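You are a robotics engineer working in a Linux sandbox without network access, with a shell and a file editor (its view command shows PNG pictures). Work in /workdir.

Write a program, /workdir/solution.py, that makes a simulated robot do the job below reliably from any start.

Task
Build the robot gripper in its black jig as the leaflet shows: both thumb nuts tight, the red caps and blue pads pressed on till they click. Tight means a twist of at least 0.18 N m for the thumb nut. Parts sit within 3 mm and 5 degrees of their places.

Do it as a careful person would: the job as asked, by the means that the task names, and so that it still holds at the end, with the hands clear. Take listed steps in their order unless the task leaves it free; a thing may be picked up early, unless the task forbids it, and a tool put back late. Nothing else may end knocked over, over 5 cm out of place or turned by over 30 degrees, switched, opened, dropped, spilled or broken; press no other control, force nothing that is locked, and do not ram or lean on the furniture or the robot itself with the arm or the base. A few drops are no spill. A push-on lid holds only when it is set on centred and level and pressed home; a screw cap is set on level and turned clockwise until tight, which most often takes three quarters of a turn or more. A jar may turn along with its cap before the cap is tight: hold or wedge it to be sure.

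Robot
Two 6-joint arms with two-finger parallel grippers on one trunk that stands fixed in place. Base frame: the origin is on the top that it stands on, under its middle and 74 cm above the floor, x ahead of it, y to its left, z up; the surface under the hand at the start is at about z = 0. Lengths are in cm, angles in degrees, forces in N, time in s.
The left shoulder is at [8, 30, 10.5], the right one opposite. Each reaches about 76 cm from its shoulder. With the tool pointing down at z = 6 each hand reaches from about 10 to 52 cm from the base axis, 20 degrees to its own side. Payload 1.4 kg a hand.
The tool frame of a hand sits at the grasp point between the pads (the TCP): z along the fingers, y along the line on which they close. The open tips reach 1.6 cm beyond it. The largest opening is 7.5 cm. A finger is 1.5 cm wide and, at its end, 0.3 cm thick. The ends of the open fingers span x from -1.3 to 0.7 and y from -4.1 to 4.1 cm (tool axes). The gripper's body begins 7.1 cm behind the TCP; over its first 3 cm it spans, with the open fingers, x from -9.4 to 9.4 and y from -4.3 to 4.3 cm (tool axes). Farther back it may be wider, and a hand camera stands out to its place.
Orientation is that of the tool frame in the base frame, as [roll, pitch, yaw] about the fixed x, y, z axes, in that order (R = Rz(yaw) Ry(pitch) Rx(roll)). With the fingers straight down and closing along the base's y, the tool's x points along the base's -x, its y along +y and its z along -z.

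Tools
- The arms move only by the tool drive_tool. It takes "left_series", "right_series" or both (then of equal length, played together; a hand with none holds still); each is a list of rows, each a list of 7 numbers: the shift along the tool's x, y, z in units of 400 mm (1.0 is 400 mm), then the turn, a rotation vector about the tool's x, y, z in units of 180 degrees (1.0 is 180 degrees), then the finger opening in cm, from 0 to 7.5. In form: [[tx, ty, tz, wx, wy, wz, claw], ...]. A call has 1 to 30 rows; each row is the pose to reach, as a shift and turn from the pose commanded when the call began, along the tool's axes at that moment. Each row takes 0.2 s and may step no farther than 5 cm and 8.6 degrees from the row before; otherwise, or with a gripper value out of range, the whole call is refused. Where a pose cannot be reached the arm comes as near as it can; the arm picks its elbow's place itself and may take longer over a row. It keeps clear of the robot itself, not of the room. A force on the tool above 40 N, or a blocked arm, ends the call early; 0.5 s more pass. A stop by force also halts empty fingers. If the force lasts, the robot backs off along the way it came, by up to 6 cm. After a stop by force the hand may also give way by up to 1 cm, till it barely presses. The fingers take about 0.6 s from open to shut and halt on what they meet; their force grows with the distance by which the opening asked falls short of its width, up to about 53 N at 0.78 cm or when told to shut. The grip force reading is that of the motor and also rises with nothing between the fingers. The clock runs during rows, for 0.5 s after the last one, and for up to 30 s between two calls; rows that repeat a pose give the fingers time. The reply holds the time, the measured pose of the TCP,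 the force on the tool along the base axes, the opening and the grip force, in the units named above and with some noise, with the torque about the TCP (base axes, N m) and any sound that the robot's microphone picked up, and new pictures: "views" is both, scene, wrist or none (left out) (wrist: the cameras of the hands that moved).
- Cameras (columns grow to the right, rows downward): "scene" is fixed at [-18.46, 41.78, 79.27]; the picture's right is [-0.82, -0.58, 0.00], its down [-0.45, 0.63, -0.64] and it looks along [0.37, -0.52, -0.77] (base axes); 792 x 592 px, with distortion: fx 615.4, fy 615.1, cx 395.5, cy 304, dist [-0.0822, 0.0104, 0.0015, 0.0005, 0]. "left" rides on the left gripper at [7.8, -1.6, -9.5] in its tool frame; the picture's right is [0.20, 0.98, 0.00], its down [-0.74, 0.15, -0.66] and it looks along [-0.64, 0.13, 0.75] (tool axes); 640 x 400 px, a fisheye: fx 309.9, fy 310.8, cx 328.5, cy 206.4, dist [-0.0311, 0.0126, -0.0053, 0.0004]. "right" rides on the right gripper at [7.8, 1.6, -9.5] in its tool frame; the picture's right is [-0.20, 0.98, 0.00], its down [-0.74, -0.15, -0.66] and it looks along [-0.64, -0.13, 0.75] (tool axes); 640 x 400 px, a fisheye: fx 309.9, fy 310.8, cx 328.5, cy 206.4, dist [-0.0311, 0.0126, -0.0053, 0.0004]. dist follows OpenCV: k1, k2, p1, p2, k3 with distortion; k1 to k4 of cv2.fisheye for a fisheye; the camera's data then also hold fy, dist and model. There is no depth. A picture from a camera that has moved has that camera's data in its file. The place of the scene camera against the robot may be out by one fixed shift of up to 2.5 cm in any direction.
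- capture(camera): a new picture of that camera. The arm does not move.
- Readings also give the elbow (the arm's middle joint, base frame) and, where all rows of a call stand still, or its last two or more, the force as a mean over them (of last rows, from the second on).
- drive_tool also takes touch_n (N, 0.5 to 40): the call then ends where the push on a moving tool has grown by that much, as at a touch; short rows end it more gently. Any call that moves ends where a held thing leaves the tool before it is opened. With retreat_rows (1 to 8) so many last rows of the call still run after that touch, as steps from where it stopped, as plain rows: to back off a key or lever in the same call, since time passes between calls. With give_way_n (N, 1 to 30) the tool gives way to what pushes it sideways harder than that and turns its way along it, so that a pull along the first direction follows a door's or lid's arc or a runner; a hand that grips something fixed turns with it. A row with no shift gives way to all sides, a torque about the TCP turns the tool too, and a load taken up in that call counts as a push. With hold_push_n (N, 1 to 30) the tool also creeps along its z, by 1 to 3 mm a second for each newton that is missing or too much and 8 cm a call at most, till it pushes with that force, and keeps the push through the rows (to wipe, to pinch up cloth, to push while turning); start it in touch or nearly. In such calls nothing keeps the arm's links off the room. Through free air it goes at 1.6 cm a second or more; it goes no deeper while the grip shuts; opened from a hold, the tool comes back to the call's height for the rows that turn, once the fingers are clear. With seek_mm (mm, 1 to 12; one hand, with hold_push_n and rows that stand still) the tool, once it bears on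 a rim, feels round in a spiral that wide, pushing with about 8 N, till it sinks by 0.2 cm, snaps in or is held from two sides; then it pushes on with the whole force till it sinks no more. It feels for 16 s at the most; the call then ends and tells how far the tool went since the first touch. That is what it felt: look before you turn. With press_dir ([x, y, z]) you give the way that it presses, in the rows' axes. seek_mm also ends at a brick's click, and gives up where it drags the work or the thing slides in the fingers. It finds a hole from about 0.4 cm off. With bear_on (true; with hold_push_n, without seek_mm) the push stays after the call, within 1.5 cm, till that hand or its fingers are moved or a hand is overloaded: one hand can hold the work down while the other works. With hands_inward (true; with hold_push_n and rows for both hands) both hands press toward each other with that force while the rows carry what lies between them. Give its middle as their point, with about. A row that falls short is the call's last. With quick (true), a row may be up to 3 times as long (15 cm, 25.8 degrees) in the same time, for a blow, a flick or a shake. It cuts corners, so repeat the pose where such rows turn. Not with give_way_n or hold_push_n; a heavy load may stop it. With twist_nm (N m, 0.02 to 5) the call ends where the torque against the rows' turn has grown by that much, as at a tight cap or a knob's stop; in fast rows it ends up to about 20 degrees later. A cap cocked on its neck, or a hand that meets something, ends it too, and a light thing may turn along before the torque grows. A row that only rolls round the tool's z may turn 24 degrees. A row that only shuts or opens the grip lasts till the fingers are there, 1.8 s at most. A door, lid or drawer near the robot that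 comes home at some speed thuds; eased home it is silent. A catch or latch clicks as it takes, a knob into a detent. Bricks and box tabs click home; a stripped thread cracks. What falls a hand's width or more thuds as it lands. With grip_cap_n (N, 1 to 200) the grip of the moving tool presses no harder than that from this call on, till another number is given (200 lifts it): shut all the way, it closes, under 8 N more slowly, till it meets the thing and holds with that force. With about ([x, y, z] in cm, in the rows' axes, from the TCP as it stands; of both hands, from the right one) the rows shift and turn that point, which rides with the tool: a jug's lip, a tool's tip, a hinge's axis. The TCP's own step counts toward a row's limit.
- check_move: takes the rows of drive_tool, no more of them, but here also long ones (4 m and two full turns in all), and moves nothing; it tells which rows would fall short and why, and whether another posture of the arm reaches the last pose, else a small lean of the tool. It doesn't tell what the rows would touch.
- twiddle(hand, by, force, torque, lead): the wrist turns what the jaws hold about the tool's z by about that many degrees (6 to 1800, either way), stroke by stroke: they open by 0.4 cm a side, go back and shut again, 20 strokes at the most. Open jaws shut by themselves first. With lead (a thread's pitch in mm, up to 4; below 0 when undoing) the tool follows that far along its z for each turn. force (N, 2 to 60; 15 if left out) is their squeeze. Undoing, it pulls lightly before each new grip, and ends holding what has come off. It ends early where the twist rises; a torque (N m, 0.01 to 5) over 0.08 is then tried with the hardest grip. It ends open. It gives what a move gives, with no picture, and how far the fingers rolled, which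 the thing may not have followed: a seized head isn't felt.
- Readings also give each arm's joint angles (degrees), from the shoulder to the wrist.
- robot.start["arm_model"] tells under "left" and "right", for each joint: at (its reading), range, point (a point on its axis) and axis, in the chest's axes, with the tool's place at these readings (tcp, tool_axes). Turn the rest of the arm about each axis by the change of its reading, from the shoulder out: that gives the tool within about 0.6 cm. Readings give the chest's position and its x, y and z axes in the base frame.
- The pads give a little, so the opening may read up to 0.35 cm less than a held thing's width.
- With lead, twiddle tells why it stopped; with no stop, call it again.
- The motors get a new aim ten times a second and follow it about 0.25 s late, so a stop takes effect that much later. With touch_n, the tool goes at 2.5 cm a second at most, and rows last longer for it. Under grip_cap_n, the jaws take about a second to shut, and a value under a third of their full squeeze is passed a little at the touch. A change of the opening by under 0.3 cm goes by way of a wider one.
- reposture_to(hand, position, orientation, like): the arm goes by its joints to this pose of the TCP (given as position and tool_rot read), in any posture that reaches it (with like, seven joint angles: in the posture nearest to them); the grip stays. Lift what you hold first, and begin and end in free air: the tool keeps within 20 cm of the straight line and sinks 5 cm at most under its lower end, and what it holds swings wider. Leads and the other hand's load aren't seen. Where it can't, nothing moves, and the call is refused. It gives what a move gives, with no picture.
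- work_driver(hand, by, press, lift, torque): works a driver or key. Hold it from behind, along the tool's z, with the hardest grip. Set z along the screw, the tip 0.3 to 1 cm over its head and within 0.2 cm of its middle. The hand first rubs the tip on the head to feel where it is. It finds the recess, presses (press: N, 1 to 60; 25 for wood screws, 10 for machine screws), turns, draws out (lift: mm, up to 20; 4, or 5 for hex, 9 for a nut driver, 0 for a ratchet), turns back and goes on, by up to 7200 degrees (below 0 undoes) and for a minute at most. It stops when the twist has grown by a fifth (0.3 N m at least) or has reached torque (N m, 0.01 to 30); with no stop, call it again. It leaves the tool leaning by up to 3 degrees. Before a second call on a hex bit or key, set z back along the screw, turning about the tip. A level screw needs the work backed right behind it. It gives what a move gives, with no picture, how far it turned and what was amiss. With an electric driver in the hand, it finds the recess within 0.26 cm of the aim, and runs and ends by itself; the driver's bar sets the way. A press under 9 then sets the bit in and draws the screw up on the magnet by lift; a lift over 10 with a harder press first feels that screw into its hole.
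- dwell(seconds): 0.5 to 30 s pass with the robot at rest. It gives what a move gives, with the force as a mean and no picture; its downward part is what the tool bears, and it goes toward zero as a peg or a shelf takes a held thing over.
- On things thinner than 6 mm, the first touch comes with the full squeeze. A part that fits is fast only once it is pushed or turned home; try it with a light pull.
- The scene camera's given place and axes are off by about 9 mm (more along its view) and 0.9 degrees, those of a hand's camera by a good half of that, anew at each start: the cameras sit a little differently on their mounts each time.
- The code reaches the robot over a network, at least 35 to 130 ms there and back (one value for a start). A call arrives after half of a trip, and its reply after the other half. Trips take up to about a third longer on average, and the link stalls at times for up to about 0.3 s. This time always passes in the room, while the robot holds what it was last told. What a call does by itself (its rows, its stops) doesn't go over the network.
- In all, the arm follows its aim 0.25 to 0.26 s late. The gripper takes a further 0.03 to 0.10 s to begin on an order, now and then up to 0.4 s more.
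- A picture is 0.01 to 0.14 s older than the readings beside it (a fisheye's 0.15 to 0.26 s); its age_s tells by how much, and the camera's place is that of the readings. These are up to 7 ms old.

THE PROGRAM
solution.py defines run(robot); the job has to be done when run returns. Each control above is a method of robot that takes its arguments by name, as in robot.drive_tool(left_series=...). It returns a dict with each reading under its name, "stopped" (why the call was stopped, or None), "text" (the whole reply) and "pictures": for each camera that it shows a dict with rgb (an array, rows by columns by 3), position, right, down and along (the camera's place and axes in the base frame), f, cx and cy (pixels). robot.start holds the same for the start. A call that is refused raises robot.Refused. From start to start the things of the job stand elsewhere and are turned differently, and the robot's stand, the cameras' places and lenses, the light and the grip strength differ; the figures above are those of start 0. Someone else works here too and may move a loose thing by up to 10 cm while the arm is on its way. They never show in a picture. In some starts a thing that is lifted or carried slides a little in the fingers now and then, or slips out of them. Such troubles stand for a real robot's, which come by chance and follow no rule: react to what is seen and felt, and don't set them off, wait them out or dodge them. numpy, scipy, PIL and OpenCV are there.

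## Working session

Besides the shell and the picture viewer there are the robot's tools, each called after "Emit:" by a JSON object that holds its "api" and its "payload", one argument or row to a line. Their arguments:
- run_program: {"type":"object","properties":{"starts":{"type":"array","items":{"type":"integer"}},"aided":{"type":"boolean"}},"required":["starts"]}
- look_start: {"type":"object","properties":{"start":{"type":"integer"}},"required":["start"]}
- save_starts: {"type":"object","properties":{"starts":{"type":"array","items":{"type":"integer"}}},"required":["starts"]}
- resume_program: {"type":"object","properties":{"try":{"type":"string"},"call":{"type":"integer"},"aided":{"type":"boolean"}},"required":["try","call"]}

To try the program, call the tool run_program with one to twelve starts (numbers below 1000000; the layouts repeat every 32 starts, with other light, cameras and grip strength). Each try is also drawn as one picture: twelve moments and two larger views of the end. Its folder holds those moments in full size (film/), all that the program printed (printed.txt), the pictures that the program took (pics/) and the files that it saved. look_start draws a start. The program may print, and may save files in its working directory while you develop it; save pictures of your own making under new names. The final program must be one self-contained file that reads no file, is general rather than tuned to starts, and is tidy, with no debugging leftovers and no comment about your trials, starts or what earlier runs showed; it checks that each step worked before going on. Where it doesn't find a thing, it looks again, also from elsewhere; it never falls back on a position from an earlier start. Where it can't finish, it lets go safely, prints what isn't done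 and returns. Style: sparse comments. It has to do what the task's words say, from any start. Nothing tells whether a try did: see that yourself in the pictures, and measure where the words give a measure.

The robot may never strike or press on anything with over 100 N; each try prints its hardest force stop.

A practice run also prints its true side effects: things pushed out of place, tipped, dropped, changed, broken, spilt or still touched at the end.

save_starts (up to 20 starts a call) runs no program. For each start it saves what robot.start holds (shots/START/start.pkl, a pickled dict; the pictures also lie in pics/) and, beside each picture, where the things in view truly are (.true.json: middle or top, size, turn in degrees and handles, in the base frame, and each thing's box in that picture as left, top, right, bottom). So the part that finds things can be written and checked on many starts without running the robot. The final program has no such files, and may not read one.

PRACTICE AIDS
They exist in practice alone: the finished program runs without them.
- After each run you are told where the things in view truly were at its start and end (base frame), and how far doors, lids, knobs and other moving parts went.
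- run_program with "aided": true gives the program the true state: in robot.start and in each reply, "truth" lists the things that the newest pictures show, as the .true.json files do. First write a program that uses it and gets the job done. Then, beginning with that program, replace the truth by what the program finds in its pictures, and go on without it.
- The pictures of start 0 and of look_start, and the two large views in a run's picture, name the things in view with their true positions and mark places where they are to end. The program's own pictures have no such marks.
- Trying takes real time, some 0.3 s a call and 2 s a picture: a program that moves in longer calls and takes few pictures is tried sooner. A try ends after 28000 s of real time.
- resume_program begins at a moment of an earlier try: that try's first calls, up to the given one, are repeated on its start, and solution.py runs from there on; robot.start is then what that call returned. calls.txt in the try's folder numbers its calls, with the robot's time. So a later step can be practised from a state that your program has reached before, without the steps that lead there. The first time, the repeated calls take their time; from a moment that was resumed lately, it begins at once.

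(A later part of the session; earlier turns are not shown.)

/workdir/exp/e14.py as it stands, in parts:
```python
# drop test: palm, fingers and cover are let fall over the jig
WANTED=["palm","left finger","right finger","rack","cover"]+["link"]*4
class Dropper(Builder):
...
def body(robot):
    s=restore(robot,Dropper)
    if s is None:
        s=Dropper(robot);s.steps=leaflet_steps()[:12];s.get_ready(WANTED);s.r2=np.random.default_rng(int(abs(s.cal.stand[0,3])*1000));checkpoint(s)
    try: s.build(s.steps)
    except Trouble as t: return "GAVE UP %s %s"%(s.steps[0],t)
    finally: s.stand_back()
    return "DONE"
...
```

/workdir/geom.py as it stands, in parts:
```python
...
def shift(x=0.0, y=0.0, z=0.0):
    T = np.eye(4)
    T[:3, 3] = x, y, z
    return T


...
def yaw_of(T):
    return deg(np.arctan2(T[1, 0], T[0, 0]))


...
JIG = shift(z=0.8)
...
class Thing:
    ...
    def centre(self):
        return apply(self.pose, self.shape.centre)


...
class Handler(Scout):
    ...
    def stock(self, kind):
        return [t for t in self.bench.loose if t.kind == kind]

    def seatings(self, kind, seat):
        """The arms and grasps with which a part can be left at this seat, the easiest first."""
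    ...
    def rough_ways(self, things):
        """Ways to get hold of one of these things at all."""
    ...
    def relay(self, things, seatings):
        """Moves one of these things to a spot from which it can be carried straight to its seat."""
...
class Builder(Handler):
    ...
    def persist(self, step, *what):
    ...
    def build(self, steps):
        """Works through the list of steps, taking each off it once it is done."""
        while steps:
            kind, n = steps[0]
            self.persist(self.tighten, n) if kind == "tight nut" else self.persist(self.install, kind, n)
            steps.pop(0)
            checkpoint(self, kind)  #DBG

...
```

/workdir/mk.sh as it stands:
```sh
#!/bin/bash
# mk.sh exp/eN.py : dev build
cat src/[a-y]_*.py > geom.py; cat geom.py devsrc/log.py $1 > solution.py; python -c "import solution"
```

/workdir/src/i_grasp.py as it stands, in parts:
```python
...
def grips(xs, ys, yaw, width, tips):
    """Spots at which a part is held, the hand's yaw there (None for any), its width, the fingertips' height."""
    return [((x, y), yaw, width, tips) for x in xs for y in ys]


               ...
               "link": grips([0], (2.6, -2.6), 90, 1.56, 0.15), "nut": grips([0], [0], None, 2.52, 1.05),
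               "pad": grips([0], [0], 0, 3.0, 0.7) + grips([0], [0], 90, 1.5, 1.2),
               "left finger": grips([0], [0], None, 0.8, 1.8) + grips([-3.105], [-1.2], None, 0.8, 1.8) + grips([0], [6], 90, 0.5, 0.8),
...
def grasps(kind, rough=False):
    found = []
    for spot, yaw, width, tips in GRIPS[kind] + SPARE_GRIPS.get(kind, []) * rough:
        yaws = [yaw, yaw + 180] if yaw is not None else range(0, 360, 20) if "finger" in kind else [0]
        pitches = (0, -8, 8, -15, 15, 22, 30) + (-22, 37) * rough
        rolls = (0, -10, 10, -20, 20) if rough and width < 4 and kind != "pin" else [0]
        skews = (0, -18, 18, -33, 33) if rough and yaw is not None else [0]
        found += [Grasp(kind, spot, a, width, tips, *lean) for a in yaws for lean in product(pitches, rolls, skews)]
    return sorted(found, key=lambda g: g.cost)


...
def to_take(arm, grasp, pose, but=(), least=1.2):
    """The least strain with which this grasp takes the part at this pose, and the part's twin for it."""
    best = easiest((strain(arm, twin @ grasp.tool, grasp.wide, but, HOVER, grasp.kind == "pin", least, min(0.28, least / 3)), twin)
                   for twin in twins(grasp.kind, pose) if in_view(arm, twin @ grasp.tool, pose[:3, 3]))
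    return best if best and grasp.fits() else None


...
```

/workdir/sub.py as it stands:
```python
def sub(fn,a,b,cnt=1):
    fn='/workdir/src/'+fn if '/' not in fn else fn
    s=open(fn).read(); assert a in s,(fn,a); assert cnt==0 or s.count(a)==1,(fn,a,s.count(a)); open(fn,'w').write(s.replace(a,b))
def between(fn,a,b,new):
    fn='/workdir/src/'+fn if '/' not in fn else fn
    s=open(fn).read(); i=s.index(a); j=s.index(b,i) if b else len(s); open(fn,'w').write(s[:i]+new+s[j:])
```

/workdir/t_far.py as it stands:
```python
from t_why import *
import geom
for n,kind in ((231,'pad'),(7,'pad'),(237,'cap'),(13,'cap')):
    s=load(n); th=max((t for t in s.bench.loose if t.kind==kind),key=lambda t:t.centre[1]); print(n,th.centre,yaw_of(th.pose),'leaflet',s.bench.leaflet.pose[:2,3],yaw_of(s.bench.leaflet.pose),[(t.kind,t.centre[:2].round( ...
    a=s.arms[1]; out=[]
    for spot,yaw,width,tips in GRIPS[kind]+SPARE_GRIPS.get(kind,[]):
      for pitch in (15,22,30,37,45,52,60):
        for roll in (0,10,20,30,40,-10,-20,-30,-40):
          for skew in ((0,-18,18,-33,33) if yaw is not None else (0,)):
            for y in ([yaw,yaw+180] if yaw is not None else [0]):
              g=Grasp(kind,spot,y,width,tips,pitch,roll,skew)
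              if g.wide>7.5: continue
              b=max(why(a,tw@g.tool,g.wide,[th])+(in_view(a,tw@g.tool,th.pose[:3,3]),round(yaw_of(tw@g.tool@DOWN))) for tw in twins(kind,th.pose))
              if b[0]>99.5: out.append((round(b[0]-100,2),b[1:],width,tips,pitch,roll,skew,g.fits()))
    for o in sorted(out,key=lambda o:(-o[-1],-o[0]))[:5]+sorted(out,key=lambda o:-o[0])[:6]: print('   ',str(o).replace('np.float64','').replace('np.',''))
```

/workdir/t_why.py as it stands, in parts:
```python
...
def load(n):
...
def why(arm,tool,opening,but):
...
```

View /workdir/runs/022_start7/pics/000_scene.png

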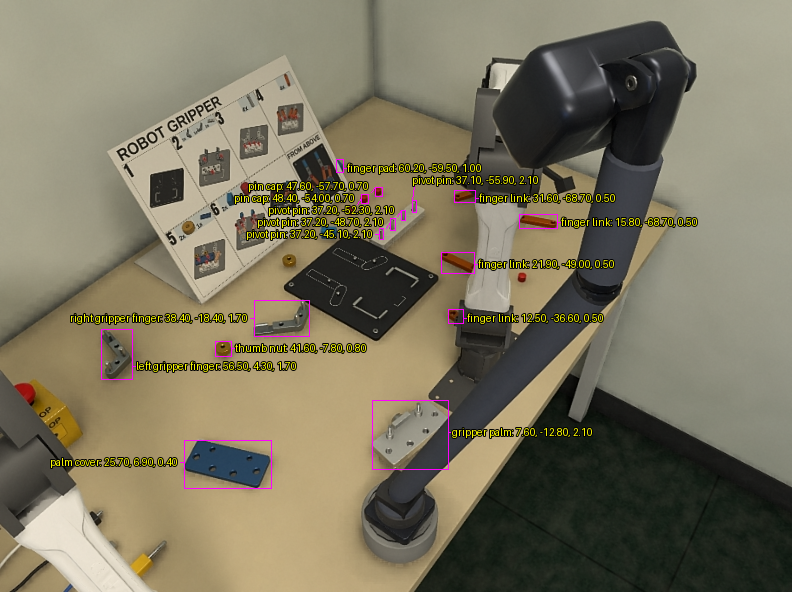

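```bash
cd /workdir && sed -i 's/(-o\[-1\],-o\[0\])/(not o[-1],-o[0])/' t_far.py && python t_far.py
```

```text
231 [25.2  26.81  0.97] 158.80484083454306 leaflet [ 0.4 19.9] 0.0 []
    ((0.68), ('leaf0.7/26', True, 42), 1.5, 0.7, 45, 30, 0, True_)
    ((0.68), ('leaf0.7/26', True, 42), 1.5, 0.7, 45, 30, 0, True_)
    ((0.54), ('leaf0.5/26', True, 63), 1.5, 0.7, 52, 20, 18, True_)
    ((0.54), ('leaf0.5/26', True, 63), 1.5, 0.7, 52, 20, 18, True_)
    ((0.52), ('leaf0.5/23', True, 89), 1.5, 0.7, 52, 10, 33, True_)
    ((1.57), ('leaf1.6/26', True, 36), 1.5, 0.7, 45, 40, 0, False)
    ((1.57), ('leaf1.6/26', True, 36), 1.5, 0.7, 45, 40, 0, False)
    ((1.56), ('leaf1.6/26', True, 36), 1.5, 1.2, 45, 40, 0, False)
    ((1.56), ('leaf1.6/26', True, 36), 1.5, 1.2, 45, 40, 0, False)
    ((1.42), ('leaf1.4/26', True, 30), 1.5, 0.7, 30, 40, -18, False)
    ((1.42), ('leaf1.4/26', True, 30), 1.5, 0.7, 30, 40, -18, False)
7 [ 6.91 13.61  0.97] 33.2943871494271 leaflet [ 0.4  20.25] 0.0 [('cap', array([15., 15.])), ('rack', array([16.,  4.]))]
    ((2.53), ('gap2.5/0', True, 85), 1.5, 0.7, 15, 20, -33, True_)
    ((2.53), ('gap2.5/0', True, 85), 1.5, 0.7, 15, 20, -33, True_)
    ((2.53), ('gap2.5/0', True, 90), 1.5, 1.2, 15, 0, -33, True_)
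    ((2.53), ('gap2.5/0', True, 90), 1.5, 1.2, 15, 0, -33, True_)
    ((2.42), ('gap2.4/0', True, 90), 1.5, 0.7, 15, 0, -33, True_)
    ((2.79), ('gap2.8/0', True, 89), 1.5, 1.2, 30, 30, -18, False)
    ((2.79), ('gap2.8/0', True, 89), 1.5, 1.2, 30, 30, -18, False)
    ((2.63), ('gap2.6/0', True, 85), 1.5, 1.2, 15, 20, -33, False)
    ((2.63), ('gap2.6/0', True, 85), 1.5, 1.2, 15, 20, -33, False)
    ((2.62), ('gap2.6/0', True, 83), 1.5, 1.2, 15, 30, -33, False)
    ((2.62), ('gap2.6/0', True, 83), 1.5, 1.2, 15, 30, -33, False)
237 [26.42 28.12  0.65] -7.710576085794903e-05 leaflet [ 1.8  20.25] -1.5000000000000002 []
    ((1.6), ('leaf1.6/26', True, 37), 1.47, 0.3, 15, 30, 0, True_)
    ((1.58), ('leaf1.6/31', True, 87), 1.47, 0.3, 52, 30, 0, True_)
    ((1.53), ('leaf1.5/31', True, 101), 1.47, 0.3, 45, 20, 0, True_)
    ((1.41), ('leaf1.4/31', True, 49), 1.47, 0.3, 22, 30, 0, True_)
    ((1.38), ('leaf1.4/31', True, 78), 1.47, 0.3, 45, 30, 0, True_)
    ((1.79), ('leaf1.8/21', False, 20), 1.47, 0.3, 15, 40, 0, False)
    ((1.69), ('leaf1.7/31', True, 30), 1.47, 0.3, 22, 40, 0, False)
    ((1.6), ('leaf1.6/26', True, 37), 1.47, 0.3, 15, 30, 0, True_)
    ((1.58), ('leaf1.6/31', True, 87), 1.47, 0.3, 52, 30, 0, True_)
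    ((1.53), ('leaf1.5/31', True, 101), 1.47, 0.3, 45, 20, 0, True_)
    ((1.49), ('leaf1.5/31', True, 40), 1.47, 0.3, 30, 40, 0, False)
13 [26.37 28.23  0.65] 2.3804072204757704e-05 leaflet [ 1.8 20.6] -1.5000000000000002 []
    ((1.76), ('leaf1.8/26', True, 37), 1.47, 0.3, 15, 30, 0, True_)
    ((1.69), ('leaf1.7/31', True, 101), 1.47, 0.3, 45, 20, 0, True_)
    ((1.58), ('leaf1.6/31', True, 49), 1.47, 0.3, 22, 30, 0, True_)
    ((1.55), ('leaf1.5/31', True, 78), 1.47, 0.3, 45, 30, 0, True_)
    ((1.49), ('leaf1.5/31', True, 91), 1.47, 0.3, 37, 20, 0, True_)
    ((1.94), ('leaf1.9/21', False, 20), 1.47, 0.3, 15, 40, 0, False)
    ((1.86), ('leaf1.9/31', True, 30), 1.47, 0.3, 22, 40, 0, False)
    ((1.76), ('leaf1.8/26', True, 37), 1.47, 0.3, 15, 30, 0, True_)
    ((1.69), ('leaf1.7/31', True, 101), 1.47, 0.3, 45, 20, 0, True_)
    ((1.66), ('leaf1.7/31', True, 40), 1.47, 0.3, 30, 40, 0, False)
    ((1.64), ('leaf1.6/31', True, 72), 1.47, 0.3, 45, 40, 0, False)
```

```bash
cd /workdir && python - <<'E'
from sub import *
sub('i_grasp.py','''"pad": grips([0], [0], 0, 3.0, 0.7) + grips([0], [0], 90, 1.5, 1.2),''','''"pad": grips([0], [0], 0, 3.0, 0.7) + grips([0], (0, 0.9, -0.9), 90, 1.5, 1.1),''')
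sub('i_grasp.py','(-22, 37) * rough','(-22, 37, 45, 52) * rough')
sub('i_grasp.py','rolls = (0, -10, 10, -20, 20) if','rolls = (0, -10, 10, -20, 20, -28, 28) if')
E
./mk.sh exp/e14.py; cat > t_13.py <<'E'
from t_why import *
for n,kind in ((231,'pad'),(237,'cap'),(13,'cap')):
  s=load(n); s.__class__=Builder; t=time.time(); th=max(s.stock(kind),key=lambda t:t.centre[1])
  for c,_,a,g,th in s.rough_ways([th])[:6]:
    b=to_take(a,g,th.pose,[th],0.1); print(round(c,1),a.name,g.square[:2,3].round(1),g.tips,g.pitch,g.roll,g.skew,round(yaw_of(b[1])),why(a,b[1]@g.tool,g.wide,[th])[1])
  print(time.time()-t)
E
python t_13.py
```

```text
18.5 right [-0.  -0.8] 0.1 45 28 0 -21 leaf0.5/26
18.5 right [0.  0.8] 0.1 45 28 0 159 leaf0.5/26
21.1 right [0.  0.9] 0.1 52 10 33 159 leaf0.5/23
21.1 right [-0.  -0.9] 0.1 52 10 33 -21 leaf0.5/23
22.7 right [-0.  -0.9] 1.1 52 10 18 -21 leaf0.3/25
22.7 right [0.  0.9] 1.1 52 10 18 159 leaf0.3/25
3.0993728637695312
8.7 right [-0.  0.] 0.1 0 28 0 30 leaf1.9/31
9.1 right [0.2 0. ] 0.1 -8 28 0 15 leaf2.3/31
9.7 right [-0.2  0. ] 0.1 8 28 0 45 leaf1.6/31
10.2 right [0.3 0. ] 0.1 -15 28 0 0 leaf1.7/13
10.3 right [-0.3  0. ] 0.1 15 28 0 45 leaf1.4/26
11.0 right [-0.3  0. ] 0.1 15 20 0 60 leaf0.9/26
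0.4361081123352051
8.5 right [-0.  0.] 0.1 0 28 0 30 leaf2.1/31
9.0 right [0.2 0. ] 0.1 -8 28 0 15 leaf2.5/31
9.5 right [-0.2  0. ] 0.1 8 28 0 45 leaf1.8/31
10.0 right [0.3 0. ] 0.1 -15 28 0 0 leaf1.9/13
10.1 right [-0.3  0. ] 0.1 15 28 0 45 leaf1.6/26
10.3 right [-0.3  0. ] 0.1 15 20 0 60 leaf1.1/26
0.40403079986572266
```

```bash
cd /workdir && python - <<'E'
s=open('exp/e14.py').read()
s=s.replace('"cover"]+["link"]*4','"cover"]+["link"]*4+["pad"]*2+["cap"]*4')
s=s.replace('''    try: s.build(s.steps)''','''    s.bench.built=s.bench.built
    if not s.bench.built:
        for kind in ("pad","cap"):
            for th in s.stock(kind):
                if th.centre[1]>24 and th.centre[0]>0:
                    def step():
                        t=[t for t in s.stock(kind) if t.centre[1]>24 and t.centre[0]>0]
                        if t: s.relay(t,s.seatings(kind,JIG@shift(3.7,7.7,0.6)))
                    try: s.persist(step)
                    except Trouble as t: print("FAR FAILED",t)
    try: s.build(s.steps)''')
open('exp/e14.py','w').write(s)
E
./mk.sh exp/e14.py
```

```text
(no output)
```

Emit:
{"api": "run_program", "payload": {
  "starts": [7,39,13,45,11,28,29,30,31,2]
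}}

```text
start 7: the program ran to its end; ended at 396 s after 125 calls; force stops 0; side effects: none; picture: runs/023_start7/film.png
truly, at the start (base frame, cm): gripper palm middle [7.6, -12.8, 2.1], turned 79.0 degrees; left gripper finger middle [56.5, 4.3, 1.7], turned -101.0 degrees; right gripper finger middle [38.4, -18.4, 1.7], turned -45.0 degrees; pivot pin middle [37.2, -45.1, 2.1], turned -91.0 degrees; finger link middle [15.8, -68.7, 0.5], turned -70.0 degrees; pivot pin middle [37.2, -48.7, 2.1], turned -91.0 degrees; finger link middle [21.9, -49.0, 0.5], turned 91.0 degrees; pivot pin middle [37.2, -52.3, 2.1], turned -91.0 degrees; finger link middle [31.6, -68.7, 0.5], turned -27.0 degrees; pivot pin middle [37.1, -55.9, 2.1], turned -91.0 degrees; finger link middle [12.5, -36.6, 0.5], turned 83.0 degrees; palm cover middle [25.7, 6.9, 0.4], turned 22.0 degrees; thumb nut middle [41.6, -7.8, 0.8], turned 41.0 degrees; finger pad middle [60.2, -59.5, 1.0], turned 68.0 degrees; pin cap middle [48.4, -54.0, 0.7], turned 53.0 degrees; pin cap middle [47.6, -57.7, 0.7], turned 41.0 degrees
truly, at the end (base frame, cm): gripper palm middle [31.8, -36.5, 3.3], turned -133.0 degrees; left gripper finger middle [56.5, 4.3, 1.7], turned -101.0 degrees; right gripper finger middle [38.4, -18.4, 1.7], turned -45.0 degrees; pivot pin middle [37.2, -45.1, 2.1], turned -91.0 degrees; finger link middle [15.8, -68.7, 0.5], turned -70.0 degrees; pivot pin middle [37.2, -48.7, 2.1], turned -91.0 degrees; finger link middle [21.9, -49.0, 0.5], turned 91.0 degrees; pivot pin middle [37.2, -52.3, 2.1], turned -91.0 degrees; finger link middle [31.6, -68.7, 0.5], turned -27.0 degrees; pivot pin middle [37.1, -55.9, 2.1], turned -91.0 degrees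; finger link middle [12.5, -36.6, 0.5], turned 83.0 degrees; palm cover middle [25.7, 6.9, 0.4], turned 22.0 degrees; thumb nut middle [41.6, -7.8, 0.8], turned 41.0 degrees; finger pad middle [62.2, -68.5, 1.0], turned 34.0 degrees; pin cap middle [48.4, -54.0, 0.7], turned 53.0 degrees; pin cap middle [47.6, -57.7, 0.7], turned 41.0 degrees
GAVE UP ('palm', 0) the palm is not where it was mem 215 calls 125 cpu 104 real 575 sim 395.5

start 39: the program ran to its end; ended at 334 s after 111 calls; force stops 0; side effects: none; picture: runs/023_start39/film.png
truly, at the start (base frame, cm): gripper palm middle [7.6, -12.8, 2.1], turned 79.0 degrees; left gripper finger middle [56.5, 4.3, 1.7], turned -101.0 degrees; right gripper finger middle [38.4, -18.4, 1.7], turned -45.0 degrees; pivot pin middle [37.2, -45.1, 2.1], turned -91.0 degrees; finger link middle [15.8, -68.7, 0.5], turned -70.0 degrees; pivot pin middle [37.2, -48.7, 2.1], turned -91.0 degrees; finger link middle [21.9, -49.0, 0.5], turned 91.0 degrees; pivot pin middle [37.2, -52.3, 2.1], turned -91.0 degrees; finger link middle [31.6, -68.7, 0.5], turned -27.0 degrees; pivot pin middle [37.1, -55.9, 2.1], turned -91.0 degrees; finger link middle [12.5, -36.6, 0.5], turned 83.0 degrees; palm cover middle [25.7, 6.9, 0.4], turned 22.0 degrees; thumb nut middle [41.6, -7.8, 0.8], turned 41.0 degrees; finger pad middle [60.2, -59.5, 1.0], turned 68.0 degrees; pin cap middle [48.4, -54.0, 0.7], turned 53.0 degrees; pin cap middle [47.6, -57.7, 0.7], turned 41.0 degrees
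truly, at the end (base frame, cm): gripper palm middle [26.8, -25.6, 3.1], turned -91.0 degrees; left gripper finger middle [56.5, 4.3, 1.7], turned -101.0 degrees; right gripper finger middle [38.4, -18.4, 1.7], turned -45.0 degrees; pivot pin middle [37.2, -45.1, 2.1], turned -91.0 degrees; finger link middle [15.8, -68.7, 0.5], turned -70.0 degrees; pivot pin middle [37.2, -48.7, 2.1], turned -91.0 degrees; finger link middle [21.9, -49.0, 0.5], turned 91.0 degrees; pivot pin middle [37.2, -52.3, 2.1], turned -91.0 degrees; finger link middle [31.6, -68.7, 0.5], turned -27.0 degrees; pivot pin middle [37.1, -55.9, 2.1], turned -91.0 degrees; finger link middle [12.5, -36.6, 0.5], turned 83.0 degrees; palm cover middle [25.7, 6.9, 0.4], turned 22.0 degrees; thumb nut middle [41.6, -7.8, 0.8], turned 41.0 degrees; finger pad middle [30.0, -52.9, 1.0], turned 57.0 degrees; pin cap middle [48.4, -54.0, 0.7], turned 53.0 degrees; pin cap middle [47.6, -57.7, 0.7], turned 41.0 degrees
GAVE UP ('palm', 0) the palm lies otherwise than was thought mem 189 calls 111 cpu 72 real 474 sim 334.3

start 13: the program ran to its end; ended at 334 s after 92 calls; force stops 0; side effects: none; picture: runs/023_start13/film.png
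truly, at the start (base frame, cm): gripper palm middle [18.4, 1.5, 2.1], turned -168.0 degrees; left gripper finger middle [22.4, 12.9, 1.7], turned -80.0 degrees; right gripper finger middle [36.5, 5.0, 1.7], turned 149.0 degrees; pivot pin middle [38.7, -28.3, 2.1], turned -99.0 degrees; finger link middle [20.3, -18.6, 0.5], turned 21.0 degrees; pivot pin middle [38.1, -31.9, 2.1], turned -99.0 degrees; finger link middle [29.2, -42.3, 0.5], turned 161.0 degrees; pivot pin middle [37.5, -35.4, 2.1], turned -99.0 degrees; finger link middle [44.2, -43.5, 0.5], turned -15.0 degrees; pivot pin middle [37.0, -39.0, 2.1], turned -99.0 degrees; finger link middle [49.3, -16.1, 0.5], turned 14.0 degrees; palm cover middle [54.1, 16.4, 0.4], turned 34.0 degrees; thumb nut middle [36.8, 30.2, 0.8], turned 117.0 degrees; finger pad middle [44.0, -25.0, 1.0], turned 82.0 degrees; pin cap middle [44.8, -13.4, 0.7], turned -168.0 degrees; pin cap middle [24.5, -47.7, 0.7], turned 1.0 degrees
truly, at the end (base frame, cm): gripper palm middle [34.1, -15.7, 3.4], turned -81.0 degrees; left gripper finger middle [22.4, 12.9, 1.7], turned -80.0 degrees; right gripper finger middle [36.5, 5.0, 1.7], turned 149.0 degrees; pivot pin middle [38.7, -28.3, 2.1], turned -99.0 degrees; finger link middle [20.3, -18.6, 0.5], turned 21.0 degrees; pivot pin middle [38.1, -31.9, 2.1], turned -99.0 degrees; finger link middle [29.2, -42.3, 0.5], turned 161.0 degrees; pivot pin middle [37.5, -35.4, 2.1], turned -99.0 degrees; finger link middle [44.2, -43.5, 0.5], turned -15.0 degrees; pivot pin middle [37.0, -39.0, 2.1], turned -99.0 degrees; finger link middle [49.3, -16.1, 0.5], turned 14.0 degrees; palm cover middle [54.1, 16.4, 0.4], turned 34.0 degrees; thumb nut middle [36.8, 30.2, 0.8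], turned 117.0 degrees; finger pad middle [44.0, -25.0, 1.0], turned 82.0 degrees; pin cap middle [44.8, -13.4, 0.7], turned -168.0 degrees; pin cap middle [24.5, -47.7, 0.7], turned 1.0 degrees
GAVE UP ('palm', 0) the palm lies otherwise than was thought mem 218 calls 92 cpu 99 real 513 sim 333.5

start 45: the program ran to its end; ended at 328 s after 93 calls; force stops 0; side effects: none; picture: runs/023_start45/film.png
truly, at the start (base frame, cm): gripper palm middle [18.4, 1.5, 2.1], turned -168.0 degrees; left gripper finger middle [22.4, 12.9, 1.7], turned -80.0 degrees; right gripper finger middle [36.5, 5.0, 1.7], turned 149.0 degrees; pivot pin middle [38.7, -28.3, 2.1], turned -99.0 degrees; finger link middle [20.3, -18.6, 0.5], turned 21.0 degrees; pivot pin middle [38.1, -31.9, 2.1], turned -99.0 degrees; finger link middle [29.2, -42.3, 0.5], turned 161.0 degrees; pivot pin middle [37.5, -35.4, 2.1], turned -99.0 degrees; finger link middle [44.2, -43.5, 0.5], turned -15.0 degrees; pivot pin middle [37.0, -39.0, 2.1], turned -99.0 degrees; finger link middle [49.3, -16.1, 0.5], turned 14.0 degrees; palm cover middle [54.1, 16.4, 0.4], turned 34.0 degrees; thumb nut middle [36.8, 30.2, 0.8], turned 117.0 degrees; finger pad middle [44.0, -25.0, 1.0], turned 82.0 degrees; pin cap middle [44.8, -13.4, 0.7], turned -168.0 degrees; pin cap middle [24.5, -47.7, 0.7], turned 1.0 degrees
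truly, at the end (base frame, cm): gripper palm middle [34.9, -13.0, 3.3], turned -126.0 degrees; left gripper finger middle [22.4, 12.9, 1.7], turned -80.0 degrees; right gripper finger middle [36.5, 5.0, 1.7], turned 149.0 degrees; pivot pin middle [38.7, -28.3, 2.1], turned -99.0 degrees; finger link middle [20.3, -18.6, 0.5], turned 21.0 degrees; pivot pin middle [38.1, -31.9, 2.1], turned -99.0 degrees; finger link middle [29.2, -42.3, 0.5], turned 161.0 degrees; pivot pin middle [37.5, -35.4, 2.1], turned -99.0 degrees; finger link middle [44.2, -43.5, 0.5], turned -15.0 degrees; pivot pin middle [37.0, -39.0, 2.1], turned -99.0 degrees; finger link middle [49.3, -16.1, 0.5], turned 14.0 degrees; palm cover middle [54.1, 16.4, 0.4], turned 34.0 degrees; thumb nut middle [36.8, 30.2, 0.8], turned 117.0 degrees; finger pad middle [44.0, -25.0, 1.0], turned 82.0 degrees; pin cap middle [44.8, -13.4, 0.7], turned -168.0 degrees; pin cap middle [24.5, -47.7, 0.7], turned 1.0 degrees
GAVE UP ('palm', 0) the palm lies otherwise than was thought mem 256 calls 93 cpu 99 real 534 sim 327.6

start 11: the program ran to its end; ended at 308 s after 75 calls; force stops 0; side effects: none; picture: runs/023_start11/film.png
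truly, at the start (base frame, cm): gripper palm middle [29.4, 5.1, 2.1], turned 16.0 degrees; left gripper finger middle [44.6, 34.3, 1.7], turned 119.0 degrees; right gripper finger middle [42.3, 7.0, 1.7], turned -169.0 degrees; pivot pin middle [34.1, -20.9, 2.1], turned -122.0 degrees; finger link middle [43.9, -27.2, 0.5], turned -92.0 degrees; pivot pin middle [32.2, -24.0, 2.1], turned -122.0 degrees; finger link middle [46.4, -15.9, 0.5], turned -15.0 degrees; pivot pin middle [30.3, -27.0, 2.1], turned -122.0 degrees; finger link middle [22.1, -47.9, 0.5], turned -157.0 degrees; pivot pin middle [28.4, -30.1, 2.1], turned -122.0 degrees; finger link middle [6.3, -11.8, 0.5], turned 48.0 degrees; palm cover middle [5.6, 14.9, 0.4], turned -72.0 degrees; thumb nut middle [41.9, 18.8, 0.8], turned 156.0 degrees; finger pad middle [24.2, -35.6, 1.0], turned -18.0 degrees; pin cap middle [15.0, -39.3, 0.7], turned 16.0 degrees; pin cap middle [40.4, -47.1, 0.7], turned 154.0 degrees
truly, at the end (base frame, cm): gripper palm middle [29.0, -7.3, 3.5], turned -106.0 degrees; left gripper finger middle [44.6, 34.3, 1.7], turned 119.0 degrees; right gripper finger middle [42.3, 7.0, 1.7], turned -169.0 degrees; pivot pin middle [34.1, -20.9, 2.1], turned -122.0 degrees; finger link middle [43.9, -27.2, 0.5], turned -92.0 degrees; pivot pin middle [32.2, -24.0, 2.1], turned -122.0 degrees; finger link middle [46.4, -15.9, 0.5], turned -15.0 degrees; pivot pin middle [30.3, -27.0, 2.1], turned -122.0 degrees; finger link middle [22.1, -47.9, 0.5], turned -157.0 degrees; pivot pin middle [28.4, -30.1, 2.1], turned -122.0 degrees; finger link middle [6.3, -11.8, 0.5], turned 48.0 degrees; palm cover middle [5.6, 14.9, 0.4], turned -72.0 degrees; thumb nut middle [41.9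, 18.8, 0.8], turned 156.0 degrees; finger pad middle [24.2, -35.6, 1.0], turned -18.0 degrees; pin cap middle [15.0, -39.3, 0.7], turned 16.0 degrees; pin cap middle [40.4, -47.1, 0.7], turned 154.0 degrees
GAVE UP ('palm', 0) the palm lies otherwise than was thought mem 172 calls 75 cpu 84 real 492 sim 307.9

start 28: the program ran to its end; ended at 273 s after 64 calls; force stops 0; side effects: none; picture: runs/023_start28/film.png
truly, at the start (base frame, cm): gripper palm middle [9.2, 11.1, 2.1], turned 138.0 degrees; left gripper finger middle [26.8, 12.0, 1.7], turned -152.0 degrees; right gripper finger middle [39.9, 24.7, 1.7], turned -8.0 degrees; pivot pin middle [40.4, -20.2, 2.1], turned -94.0 degrees; finger link middle [34.1, -24.2, 0.5], turned 12.0 degrees; pivot pin middle [40.1, -23.8, 2.1], turned -94.0 degrees; finger link middle [33.7, -47.3, 0.5], turned 88.0 degrees; pivot pin middle [39.9, -27.4, 2.1], turned -94.0 degrees; finger link middle [48.2, -18.3, 0.5], turned -19.0 degrees; pivot pin middle [39.6, -30.9, 2.1], turned -94.0 degrees; finger link middle [43.2, -40.1, 0.5], turned -31.0 degrees; palm cover middle [24.3, 28.1, 0.4], turned -52.0 degrees; thumb nut middle [46.9, 14.9, 0.8], turned -86.0 degrees; finger pad middle [20.6, -2.3, 1.0], turned 25.0 degrees; pin cap middle [17.7, -15.2, 0.7], turned 44.0 degrees; pin cap middle [19.9, -8.7, 0.7], turned -91.0 degrees
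truly, at the end (base frame, cm): gripper palm middle [29.1, -12.3, 3.4], turned -106.0 degrees; left gripper finger middle [26.8, 12.0, 1.7], turned -152.0 degrees; right gripper finger middle [39.9, 24.7, 1.7], turned -8.0 degrees; pivot pin middle [40.4, -20.2, 2.1], turned -94.0 degrees; finger link middle [34.1, -24.2, 0.5], turned 12.0 degrees; pivot pin middle [40.1, -23.8, 2.1], turned -94.0 degrees; finger link middle [33.7, -47.3, 0.5], turned 88.0 degrees; pivot pin middle [39.9, -27.4, 2.1], turned -94.0 degrees; finger link middle [48.2, -18.3, 0.5], turned -19.0 degrees; pivot pin middle [39.6, -30.9, 2.1], turned -94.0 degrees; finger link middle [43.2, -40.1, 0.5], turned -31.0 degrees; palm cover middle [24.3, 28.1, 0.4], turned -52.0 degrees; thumb nut middle [46.9, 14.9, 0.8], turned -86.0 degrees; finger pad middle [20.6, -2.3, 1.0], turned 25.0 degrees; pin cap middle [17.7, -15.2, 0.7], turned 44.0 degrees; pin cap middle [19.9, -8.7, 0.7], turned -91.0 degrees
GAVE UP ('palm', 0) the palm lies otherwise than was thought mem 172 calls 64 cpu 66 real 393 sim 273.1

start 29: the program ran to its end; ended at 544 s after 120 calls; force stops 0; side effects: none; picture: runs/023_start29/film.png
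truly, at the start (base frame, cm): gripper palm middle [32.8, 28.5, 2.1], turned -114.0 degrees; left gripper finger middle [55.7, 38.5, 1.7], turned 119.0 degrees; right gripper finger middle [44.5, 19.1, 1.7], turned 44.0 degrees; pivot pin middle [39.5, -6.1, 2.1], turned -102.0 degrees; finger link middle [23.3, -24.2, 0.5], turned -163.0 degrees; pivot pin middle [38.7, -9.6, 2.1], turned -102.0 degrees; finger link middle [26.6, -10.6, 0.5], turned 63.0 degrees; pivot pin middle [37.9, -13.2, 2.1], turned -102.0 degrees; finger link middle [46.9, -6.6, 0.5], turned -3.0 degrees; pivot pin middle [37.2, -16.7, 2.1], turned -102.0 degrees; finger link middle [32.5, -35.3, 0.5], turned -35.0 degrees; palm cover middle [16.7, 48.7, 0.4], turned -147.0 degrees; thumb nut middle [16.3, 23.5, 0.8], turned 47.0 degrees; finger pad middle [13.4, 8.2, 1.0], turned -173.0 degrees; pin cap middle [44.7, -18.4, 0.7], turned 179.0 degrees; pin cap middle [9.3, -14.1, 0.7], turned 19.0 degrees
truly, at the end (base frame, cm): gripper palm middle [31.9, 2.9, 3.4], turned -100.0 degrees; left gripper finger middle [55.7, 38.5, 1.7], turned 119.0 degrees; right gripper finger middle [44.5, 19.1, 1.7], turned 44.0 degrees; pivot pin middle [39.5, -6.1, 2.1], turned -102.0 degrees; finger link middle [23.3, -24.2, 0.5], turned -163.0 degrees; pivot pin middle [38.7, -9.6, 2.1], turned -102.0 degrees; finger link middle [26.6, -10.6, 0.5], turned 63.0 degrees; pivot pin middle [37.9, -13.2, 2.1], turned -102.0 degrees; finger link middle [46.9, -6.6, 0.5], turned -3.0 degrees; pivot pin middle [37.2, -16.7, 2.1], turned -102.0 degrees; finger link middle [32.5, -35.3, 0.5], turned -35.0 degrees; palm cover middle [16.7, 48.7, 0.4], turned -147.0 degrees; thumb nut middle [16.3, 23.5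, 0.8], turned 47.0 degrees; finger pad middle [13.4, 8.2, 1.0], turned -173.0 degrees; pin cap middle [44.7, -18.4, 0.7], turned 179.0 degrees; pin cap middle [9.3, -14.1, 0.7], turned 19.0 degrees
GAVE UP ('palm', 0) the palm lies otherwise than was thought mem 282 calls 120 cpu 203 real 770 sim 544.2

start 30: the program ran to its end; ended at 733 s after 240 calls; force stops 0; side effects: none; picture: runs/023_start30/film.png
truly, at the start (base frame, cm): gripper palm middle [13.5, -1.2, 2.1], turned -106.0 degrees; left gripper finger middle [24.8, 8.3, 1.7], turned 174.0 degrees; right gripper finger middle [57.1, 14.9, 1.7], turned 167.0 degrees; pivot pin middle [41.0, -26.7, 2.1], turned -106.0 degrees; finger link middle [18.2, -18.0, 0.5], turned -76.0 degrees; pivot pin middle [40.0, -30.2, 2.1], turned -106.0 degrees; finger link middle [15.9, -30.7, 0.5], turned -140.0 degrees; pivot pin middle [39.0, -33.6, 2.1], turned -106.0 degrees; finger link middle [42.9, -47.5, 0.5], turned 43.0 degrees; pivot pin middle [38.0, -37.1, 2.1], turned -106.0 degrees; finger link middle [26.5, -36.6, 0.5], turned 32.0 degrees; palm cover middle [17.0, 19.9, 0.4], turned -159.0 degrees; thumb nut middle [38.9, 13.2, 0.8], turned -78.0 degrees; finger pad middle [51.6, -49.0, 1.0], turned -5.0 degrees; pin cap middle [28.2, -49.0, 0.7], turned 142.0 degrees; pin cap middle [26.1, 0.6, 0.7], turned 135.0 degrees
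truly, at the end (base frame, cm): gripper palm middle [27.2, -14.0, 2.9], turned -90.0 degrees; left gripper finger middle [37.7, -8.7, 2.5], turned -90.0 degrees; right gripper finger middle [44.8, -26.0, 2.8], turned -117.0 degrees; pivot pin middle [41.0, -26.8, 2.1], turned -107.0 degrees; finger link middle [18.2, -18.0, 0.5], turned -76.0 degrees; pivot pin middle [40.0, -30.2, 2.1], turned -106.0 degrees; finger link middle [15.9, -30.7, 0.5], turned -140.0 degrees; pivot pin middle [39.0, -33.6, 2.1], turned -106.0 degrees; finger link middle [42.9, -47.5, 0.5], turned 43.0 degrees; pivot pin middle [38.0, -37.1, 2.1], turned -106.0 degrees; finger link middle [26.5, -36.6, 0.5], turned 32.0 degrees; palm cover middle [17.0, 19.9, 0.4], turned -159.0 degrees; finger pad middle [51.6, -49.0, 1.0], turned -5.0 degrees; pin cap middle [28.2, -49.0, 0.7], turned 142.0 degrees; pin cap middle [26.1, 0.6, 0.7], turned 135.0 degrees; finger pad middle [49.1, -29.0, 1.0], turned -36.0 degrees
GAVE UP ('right finger', 0) the right finger is not where it was mem 255 calls 240 cpu 248 real 1037 sim 732.7

start 31: the program ran to its end; ended at 293 s after 86 calls; force stops 0; side effects: none; picture: runs/023_start31/film.png
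truly, at the start (base frame, cm): gripper palm middle [21.5, 23.3, 2.1], turned -172.0 degrees; left gripper finger middle [39.9, 22.3, 1.7], turned -167.0 degrees; right gripper finger middle [44.3, 45.9, 1.7], turned -157.0 degrees; pivot pin middle [40.9, -9.2, 2.1], turned -107.0 degrees; finger link middle [30.0, -9.6, 0.5], turned -60.0 degrees; pivot pin middle [39.8, -12.6, 2.1], turned -107.0 degrees; finger link middle [41.3, -36.9, 0.5], turned 114.0 degrees; pivot pin middle [38.7, -16.1, 2.1], turned -107.0 degrees; finger link middle [19.6, -14.1, 0.5], turned -158.0 degrees; pivot pin middle [37.7, -19.5, 2.1], turned -107.0 degrees; finger link middle [55.0, -24.1, 0.5], turned -45.0 degrees; palm cover middle [17.5, 39.6, 0.4], turned -93.0 degrees; thumb nut middle [34.6, 48.2, 0.8], turned 166.0 degrees; finger pad middle [55.1, -11.9, 1.0], turned -81.0 degrees; pin cap middle [46.4, 4.7, 0.7], turned -81.0 degrees; pin cap middle [31.3, -29.9, 0.7], turned 42.0 degrees
truly, at the end (base frame, cm): gripper palm middle [25.4, 11.2, 3.5], turned -80.0 degrees; left gripper finger middle [39.9, 22.3, 1.7], turned -167.0 degrees; right gripper finger middle [44.3, 45.9, 1.7], turned -157.0 degrees; pivot pin middle [40.9, -9.2, 2.1], turned -107.0 degrees; finger link middle [30.0, -9.6, 0.5], turned -60.0 degrees; pivot pin middle [39.8, -12.6, 2.1], turned -107.0 degrees; finger link middle [41.3, -36.9, 0.5], turned 114.0 degrees; pivot pin middle [38.7, -16.1, 2.1], turned -107.0 degrees; finger link middle [19.6, -14.1, 0.5], turned -158.0 degrees; pivot pin middle [37.7, -19.5, 2.1], turned -107.0 degrees; finger link middle [55.0, -24.1, 0.5], turned -45.0 degrees; palm cover middle [17.5, 39.6, 0.4], turned -93.0 degrees; thumb nut middle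 [34.6, 48.2, 0.8], turned 166.0 degrees; finger pad middle [55.1, -11.9, 1.0], turned -81.0 degrees; pin cap middle [46.4, 4.7, 0.7], turned -81.0 degrees; pin cap middle [31.3, -29.9, 0.7], turned 42.0 degrees
GAVE UP ('palm', 0) the palm lies otherwise than was thought mem 259 calls 86 cpu 56 real 406 sim 293.2

start 2: the program ran to its end; ended at 292 s after 65 calls; force stops 0; side effects: none; picture: runs/023_start2/film.png
truly, at the start (base frame, cm): gripper palm middle [24.2, -7.0, 2.1], turned -172.0 degrees; left gripper finger middle [52.0, 4.7, 1.7], turned 157.0 degrees; right gripper finger middle [25.7, 10.4, 1.7], turned 151.0 degrees; pivot pin middle [36.6, -36.1, 2.1], turned -93.0 degrees; finger link middle [39.4, -59.8, 0.5], turned -46.0 degrees; pivot pin middle [36.4, -39.7, 2.1], turned -93.0 degrees; finger link middle [20.6, -33.5, 0.5], turned -10.0 degrees; pivot pin middle [36.2, -43.2, 2.1], turned -93.0 degrees; finger link middle [9.6, -53.7, 0.5], turned 61.0 degrees; pivot pin middle [36.0, -46.8, 2.1], turned -93.0 degrees; finger link middle [23.7, -52.2, 0.5], turned 168.0 degrees; palm cover middle [38.9, 3.1, 0.4], turned 52.0 degrees; thumb nut middle [36.2, 15.3, 0.8], turned 38.0 degrees; finger pad middle [14.7, -40.2, 1.0], turned -165.0 degrees; pin cap middle [44.7, -47.1, 0.7], turned -145.0 degrees; pin cap middle [50.6, -57.1, 0.7], turned -44.0 degrees
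truly, at the end (base frame, cm): gripper palm middle [31.7, -32.9, 3.0], turned -93.0 degrees; left gripper finger middle [52.0, 4.7, 1.7], turned 157.0 degrees; right gripper finger middle [25.7, 10.4, 1.7], turned 151.0 degrees; pivot pin middle [36.6, -36.1, 2.1], turned -93.0 degrees; finger link middle [39.4, -59.8, 0.5], turned -46.0 degrees; pivot pin middle [36.4, -39.7, 2.1], turned -93.0 degrees; finger link middle [20.6, -33.5, 0.5], turned -10.0 degrees; pivot pin middle [36.2, -43.2, 2.1], turned -93.0 degrees; finger link middle [9.6, -53.7, 0.5], turned 61.0 degrees; pivot pin middle [36.0, -46.8, 2.1], turned -93.0 degrees; finger link middle [23.7, -52.2, 0.5], turned 168.0 degrees; palm cover middle [38.9, 3.1, 0.4], turned 52.0 degrees; thumb nut middle [36.2, 15.3, 0.8], turned 38.0 degrees; finger pad middle [14.7, -40.2, 1.0], turned -165.0 degrees; pin cap middle [44.7, -47.1, 0.7], turned -145.0 degrees; pin cap middle [50.6, -57.1, 0.7], turned -44.0 degrees
GAVE UP ('palm', 0) the palm lies otherwise than was thought mem 172 calls 65 cpu 94 real 481 sim 291.9
```

```bash
cd /workdir; for n in 7 39 13 45 28 2 30; do echo "== $n"; cut -c1-230 runs/023_start$n/dbg.txt | head -$([ $n = 30 ] && echo 24 || echo 12); done
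```

```text
== 7
 @32
pad right p45 r28 s0 w1.5 [26. 27.] TROUBLE the pad is not where it was
palm left p0 r0 s0 w5.0 [-21. -26.] seen 0.53 0.62 touch -0.07 width 4.97
  put down [-26. -18.] held 0.61 0.61 [ 0.07  0.08 -0.04]
palm right p0 r0 s0 w5.0 [-26. -18.] seen 0.66 0.74 touch 0.05 width 4.97
  DROP palm [ -4.63 -10.31   8.86   0.     0.    -2.21] 69 TROUBLE dropped
palm right p0 r0 s0 w5.0 [ -7. -14.] seen 0.62 0.72 touch -0.03 width 4.97
  put down [-17. -12.] held 0.72 0.72 [-0.03  0.04 -0.18]
palm right p0 r0 s0 w5.0 [-17. -12.] seen 0.64 0.72 touch -0.01 width 4.97
  DROP palm [  4.69   0.33   5.85   0.     0.   -41.44] 104 TROUBLE dropped
palm right p0 r0 s0 w5.0 [ 3. -1.] seen 0.62 0.70 TROUBLE the palm lies otherwise than was thought
palm right p0 r0 s0 w5.0 [ 3. -2.] TROUBLE the palm is not where it was
== 39
 @28
pad right p45 r28 s0 w1.5 [25. 27.] seen 0.74 0.83 touch -0.06 width 1.39
  put down [19. -3.] held 0.34 0.65 [  0.43   0.4  -17.53]
palm left p0 r0 s0 w5.0 [-21. -26.] seen 0.56 0.65 touch -0.04 width 4.97
  put down [-32. -18.] held 0.59 0.59 [-0.   -0.02  0.06]
palm right p0 r0 s0 w5.0 [-32. -18.] seen 0.61 0.69 touch -0.06 width 4.97
  DROP palm [-7.57 -6.16  6.97  0.    0.   17.3 ] 91 TROUBLE dropped
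palm right p0 r0 s0 w5.0 [-9. -6.] seen 0.61 0.70 TROUBLE the palm lies otherwise than was thought
palm right p8 r0 s0 w5.0 [-8. -6.] TROUBLE the palm is not where it was
palm right p0 r0 s0 w5.0 [-8. -6.] seen 0.68 0.76 TROUBLE the palm lies otherwise than was thought
palm right p-8 r0 s0 w5.0 [-8. -6.] TROUBLE the palm is not where it was
palm right p0 r0 s0 w5.0 [-8. -6.] seen 0.67 0.76 TROUBLE the palm lies otherwise than was thought
== 13
 @27
cap right p0 r28 s0 w1.5 [26. 28.] seen 0.74 0.83 touch -0.03 width 1.43
  put down [16. 12.] held 0.52 0.80 [ 0.14  0.48 -5.85]
palm right p0 r0 s0 w5.0 [-16. -15.] seen 0.65 0.73 touch 0.03 width 4.97
  DROP palm [1.69 1.04 8.49 0.   0.   7.69] 68 TROUBLE dropped
palm right p0 r0 s0 w5.0 [2. 1.] seen 0.65 0.74 TROUBLE the palm lies otherwise than was thought
palm right p0 r0 s0 w5.0 [2. 1.] TROUBLE the palm is not where it was
palm right p8 r0 s0 w5.0 [2. 1.] seen 0.62 0.72 TROUBLE the palm lies otherwise than was thought
palm right p0 r0 s0 w5.0 [2. 1.] TROUBLE the palm is not where it was
palm right p8 r0 s0 w5.0 [2. 1.] seen 0.61 0.70 TROUBLE the palm lies otherwise than was thought
palm right p0 r0 s0 w5.0 [2. 1.] TROUBLE the palm is not where it was
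palm left p15 r0 s0 w5.0 [2. 1.] seen 0.57 0.67 TROUBLE the palm lies otherwise than was thought
== 45
 @31
cap right p0 r28 s0 w1.5 [26. 28.] seen 0.76 0.84 touch 0.04 width 1.43
  put down [31.  3.] held 0.53 0.82 [ 0.17  0.44 -6.23]
palm right p0 r0 s0 w5.0 [-16. -15.] seen 0.67 0.75 touch 0.02 width 4.96
  DROP palm [ -1.59   1.99   5.48   0.     0.   -28.3 ] 72 TROUBLE dropped
palm right p0 r0 s0 w5.0 [-1.  2.] seen 0.64 0.73 TROUBLE the palm lies otherwise than was thought
palm right p0 r0 s0 w5.0 [-1.  2.] TROUBLE the palm is not where it was
palm right p0 r0 s0 w5.0 [-1.  2.] seen 0.66 0.74 TROUBLE the palm lies otherwise than was thought
palm right p0 r0 s18 w5.0 [-1.  2.] TROUBLE the palm is not where it was
palm right p0 r0 s0 w5.0 [-1.  2.] seen 0.65 0.73 TROUBLE the palm lies otherwise than was thought
palm right p0 r0 s0 w5.0 [-1.  2.] TROUBLE the palm is not where it was
palm right p0 r0 s0 w5.0 [-1.  2.] seen 0.64 0.72 TROUBLE the palm lies otherwise than was thought
== 28
 @25
palm right p0 r0 s0 w5.0 [-15. -24.] seen 0.62 0.70 touch 0.03 width 4.96
  DROP palm [  5.97  -3.59   7.31   0.     0.   -30.  ] 41 TROUBLE dropped
palm right p0 r0 s0 w5.0 [ 8. -4.] seen 0.65 0.74 TROUBLE the palm lies otherwise than was thought
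palm right p8 r0 s0 w5.0 [ 8. -4.] TROUBLE the palm is not where it was
palm right p0 r0 s0 w5.0 [ 8. -4.] seen 0.65 0.73 TROUBLE the palm lies otherwise than was thought
palm left p15 r0 s0 w5.0 [ 8. -4.] TROUBLE the palm is not where it was
palm right p0 r0 s0 w5.0 [ 8. -4.] seen 0.65 0.74 TROUBLE the palm lies otherwise than was thought
palm right p8 r0 s0 w5.0 [ 8. -4.] TROUBLE the palm is not where it was
palm right p0 r0 s0 w5.0 [ 8. -4.] seen 0.64 0.72 TROUBLE the palm lies otherwise than was thought
palm left p15 r0 s0 w5.0 [ 8. -4.] TROUBLE the palm is not where it was
palm right p0 r0 s0 w5.0 [ 8. -4.] seen 0.66 0.74 TROUBLE the palm lies otherwise than was thought
== 2
 @28
palm right p0 r0 s0 w5.0 [-17.  -9.] seen 0.62 0.70 touch 0.05 width 4.97
  DROP palm [ 7.83  0.86  6.99  0.    0.   17.43] 41 TROUBLE dropped
palm right p0 r0 s0 w5.0 [ 9. -2.] seen 0.60 0.68 TROUBLE the palm lies otherwise than was thought
palm right p0 r0 s-18 w5.0 [ 9. -2.] TROUBLE the palm is not where it was
palm right p0 r0 s0 w5.0 [ 9. -2.] seen 0.56 0.65 TROUBLE the palm lies otherwise than was thought
palm right p0 r0 s0 w5.0 [ 8. -2.] TROUBLE the palm is not where it was
palm right p0 r0 s0 w5.0 [ 9. -2.] seen 0.58 0.67 TROUBLE the palm lies otherwise than was thought
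palm right p0 r0 s-18 w5.0 [ 8. -2.] TROUBLE the palm is not where it was
palm right p0 r0 s0 w5.0 [ 9. -2.] seen 0.58 0.67 TROUBLE the palm lies otherwise than was thought
palm right p15 r0 s0 w5.0 [ 8. -2.] TROUBLE the palm is not where it was
palm right p-8 r0 s0 w5.0 [ 9. -2.] seen 0.60 0.70 TROUBLE the palm lies otherwise than was thought
== 30
 @32
palm right p0 r0 s0 w5.0 [-13. -20.] seen 0.63 0.72 touch 0.01 width 4.96
  DROP palm [ -4.61 -13.28   7.28   0.     0.    36.53] 47 TROUBLE dropped
palm right p0 r0 s0 w5.0 [ -4. -14.] seen 0.70 0.78 touch -0.05 width 4.96
  DROP palm [  0.94  -3.26   5.39   0.     0.   -41.9 ] 63 TROUBLE dropped
palm right p8 r0 s0 w5.0 [ 0. -4.] seen 0.61 0.70 TROUBLE the palm lies otherwise than was thought
palm right p0 r0 s18 w5.0 [ 0. -3.] TROUBLE the palm is not where it was
palm right p8 r0 s0 w5.0 [ 0. -3.] seen 0.63 0.71 TROUBLE the palm lies otherwise than was thought
palm right p0 r0 s-18 w5.0 [ 0. -3.] TROUBLE the palm is not where it was
palm right p8 r0 s0 w5.0 [ 0. -4.] seen 0.61 0.69 TROUBLE the palm lies otherwise than was thought
palm right p8 r0 s18 w5.0 [ 0. -3.] TROUBLE the palm is not where it was
palm left p8 r0 s0 w5.0 [ 0. -4.] seen 0.61 0.70 TROUBLE the palm lies otherwise than was thought
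palm left p8 r0 s18 w5.0 [ 0. -3.] TROUBLE out of the left arm's reach
palm right p0 r0 s18 w5.0 [ 0. -3.] TROUBLE the palm is not where it was
palm left p15 r0 s0 w5.0 [ 0. -4.] seen 0.60 0.69 perched [  0.52  -3.01   1.12   6.44  -3.31 -52.12] width 4.96 held 0.68 0.68 [-0.06 -0.12 -0.46] jig 0.83 creep [0.03 0.05 0.07] 4/0.0 [-0.02  0.    0.02]  jig 0.83 check 0.65 0.6
left finger left p22 r0 s0 w1.6 [-22.  -8.] seen 0.66 0.73 touch -0.07 width 1.55
  DROP left finger [-11.02   7.05   5.03   0.     0.   -29.99] 114 TROUBLE dropped
left finger right p8 r0 s0 w1.6 [-14.  10.] seen 0.63 0.71 touch -0.05 width 1.55
  DROP left finger [  3.28   7.34   6.41   0.     0.   -13.5 ] 131 TROUBLE dropped
left finger right p0 r0 s0 w1.6 [ 2. 10.] seen 0.59 0.72 TROUBLE there is no room for the hand
left finger right p0 r0 s0 w0.8 [ 2. 10.] TROUBLE the left finger is not where it was
left finger right p8 r0 s0 w1.6 [ 2. 10.] seen 0.58 0.71 TROUBLE there is no room for the hand
left finger right p0 r0 s0 w0.8 [ 2. 10.] seen 0.60 0.69 perched [  3.11   7.25   0.91   0.2   -1.86 -14.39] width 0.68
  put down [ -6. -15.] held 0.70 0.70 [-0.06  0.21  0.81]
```

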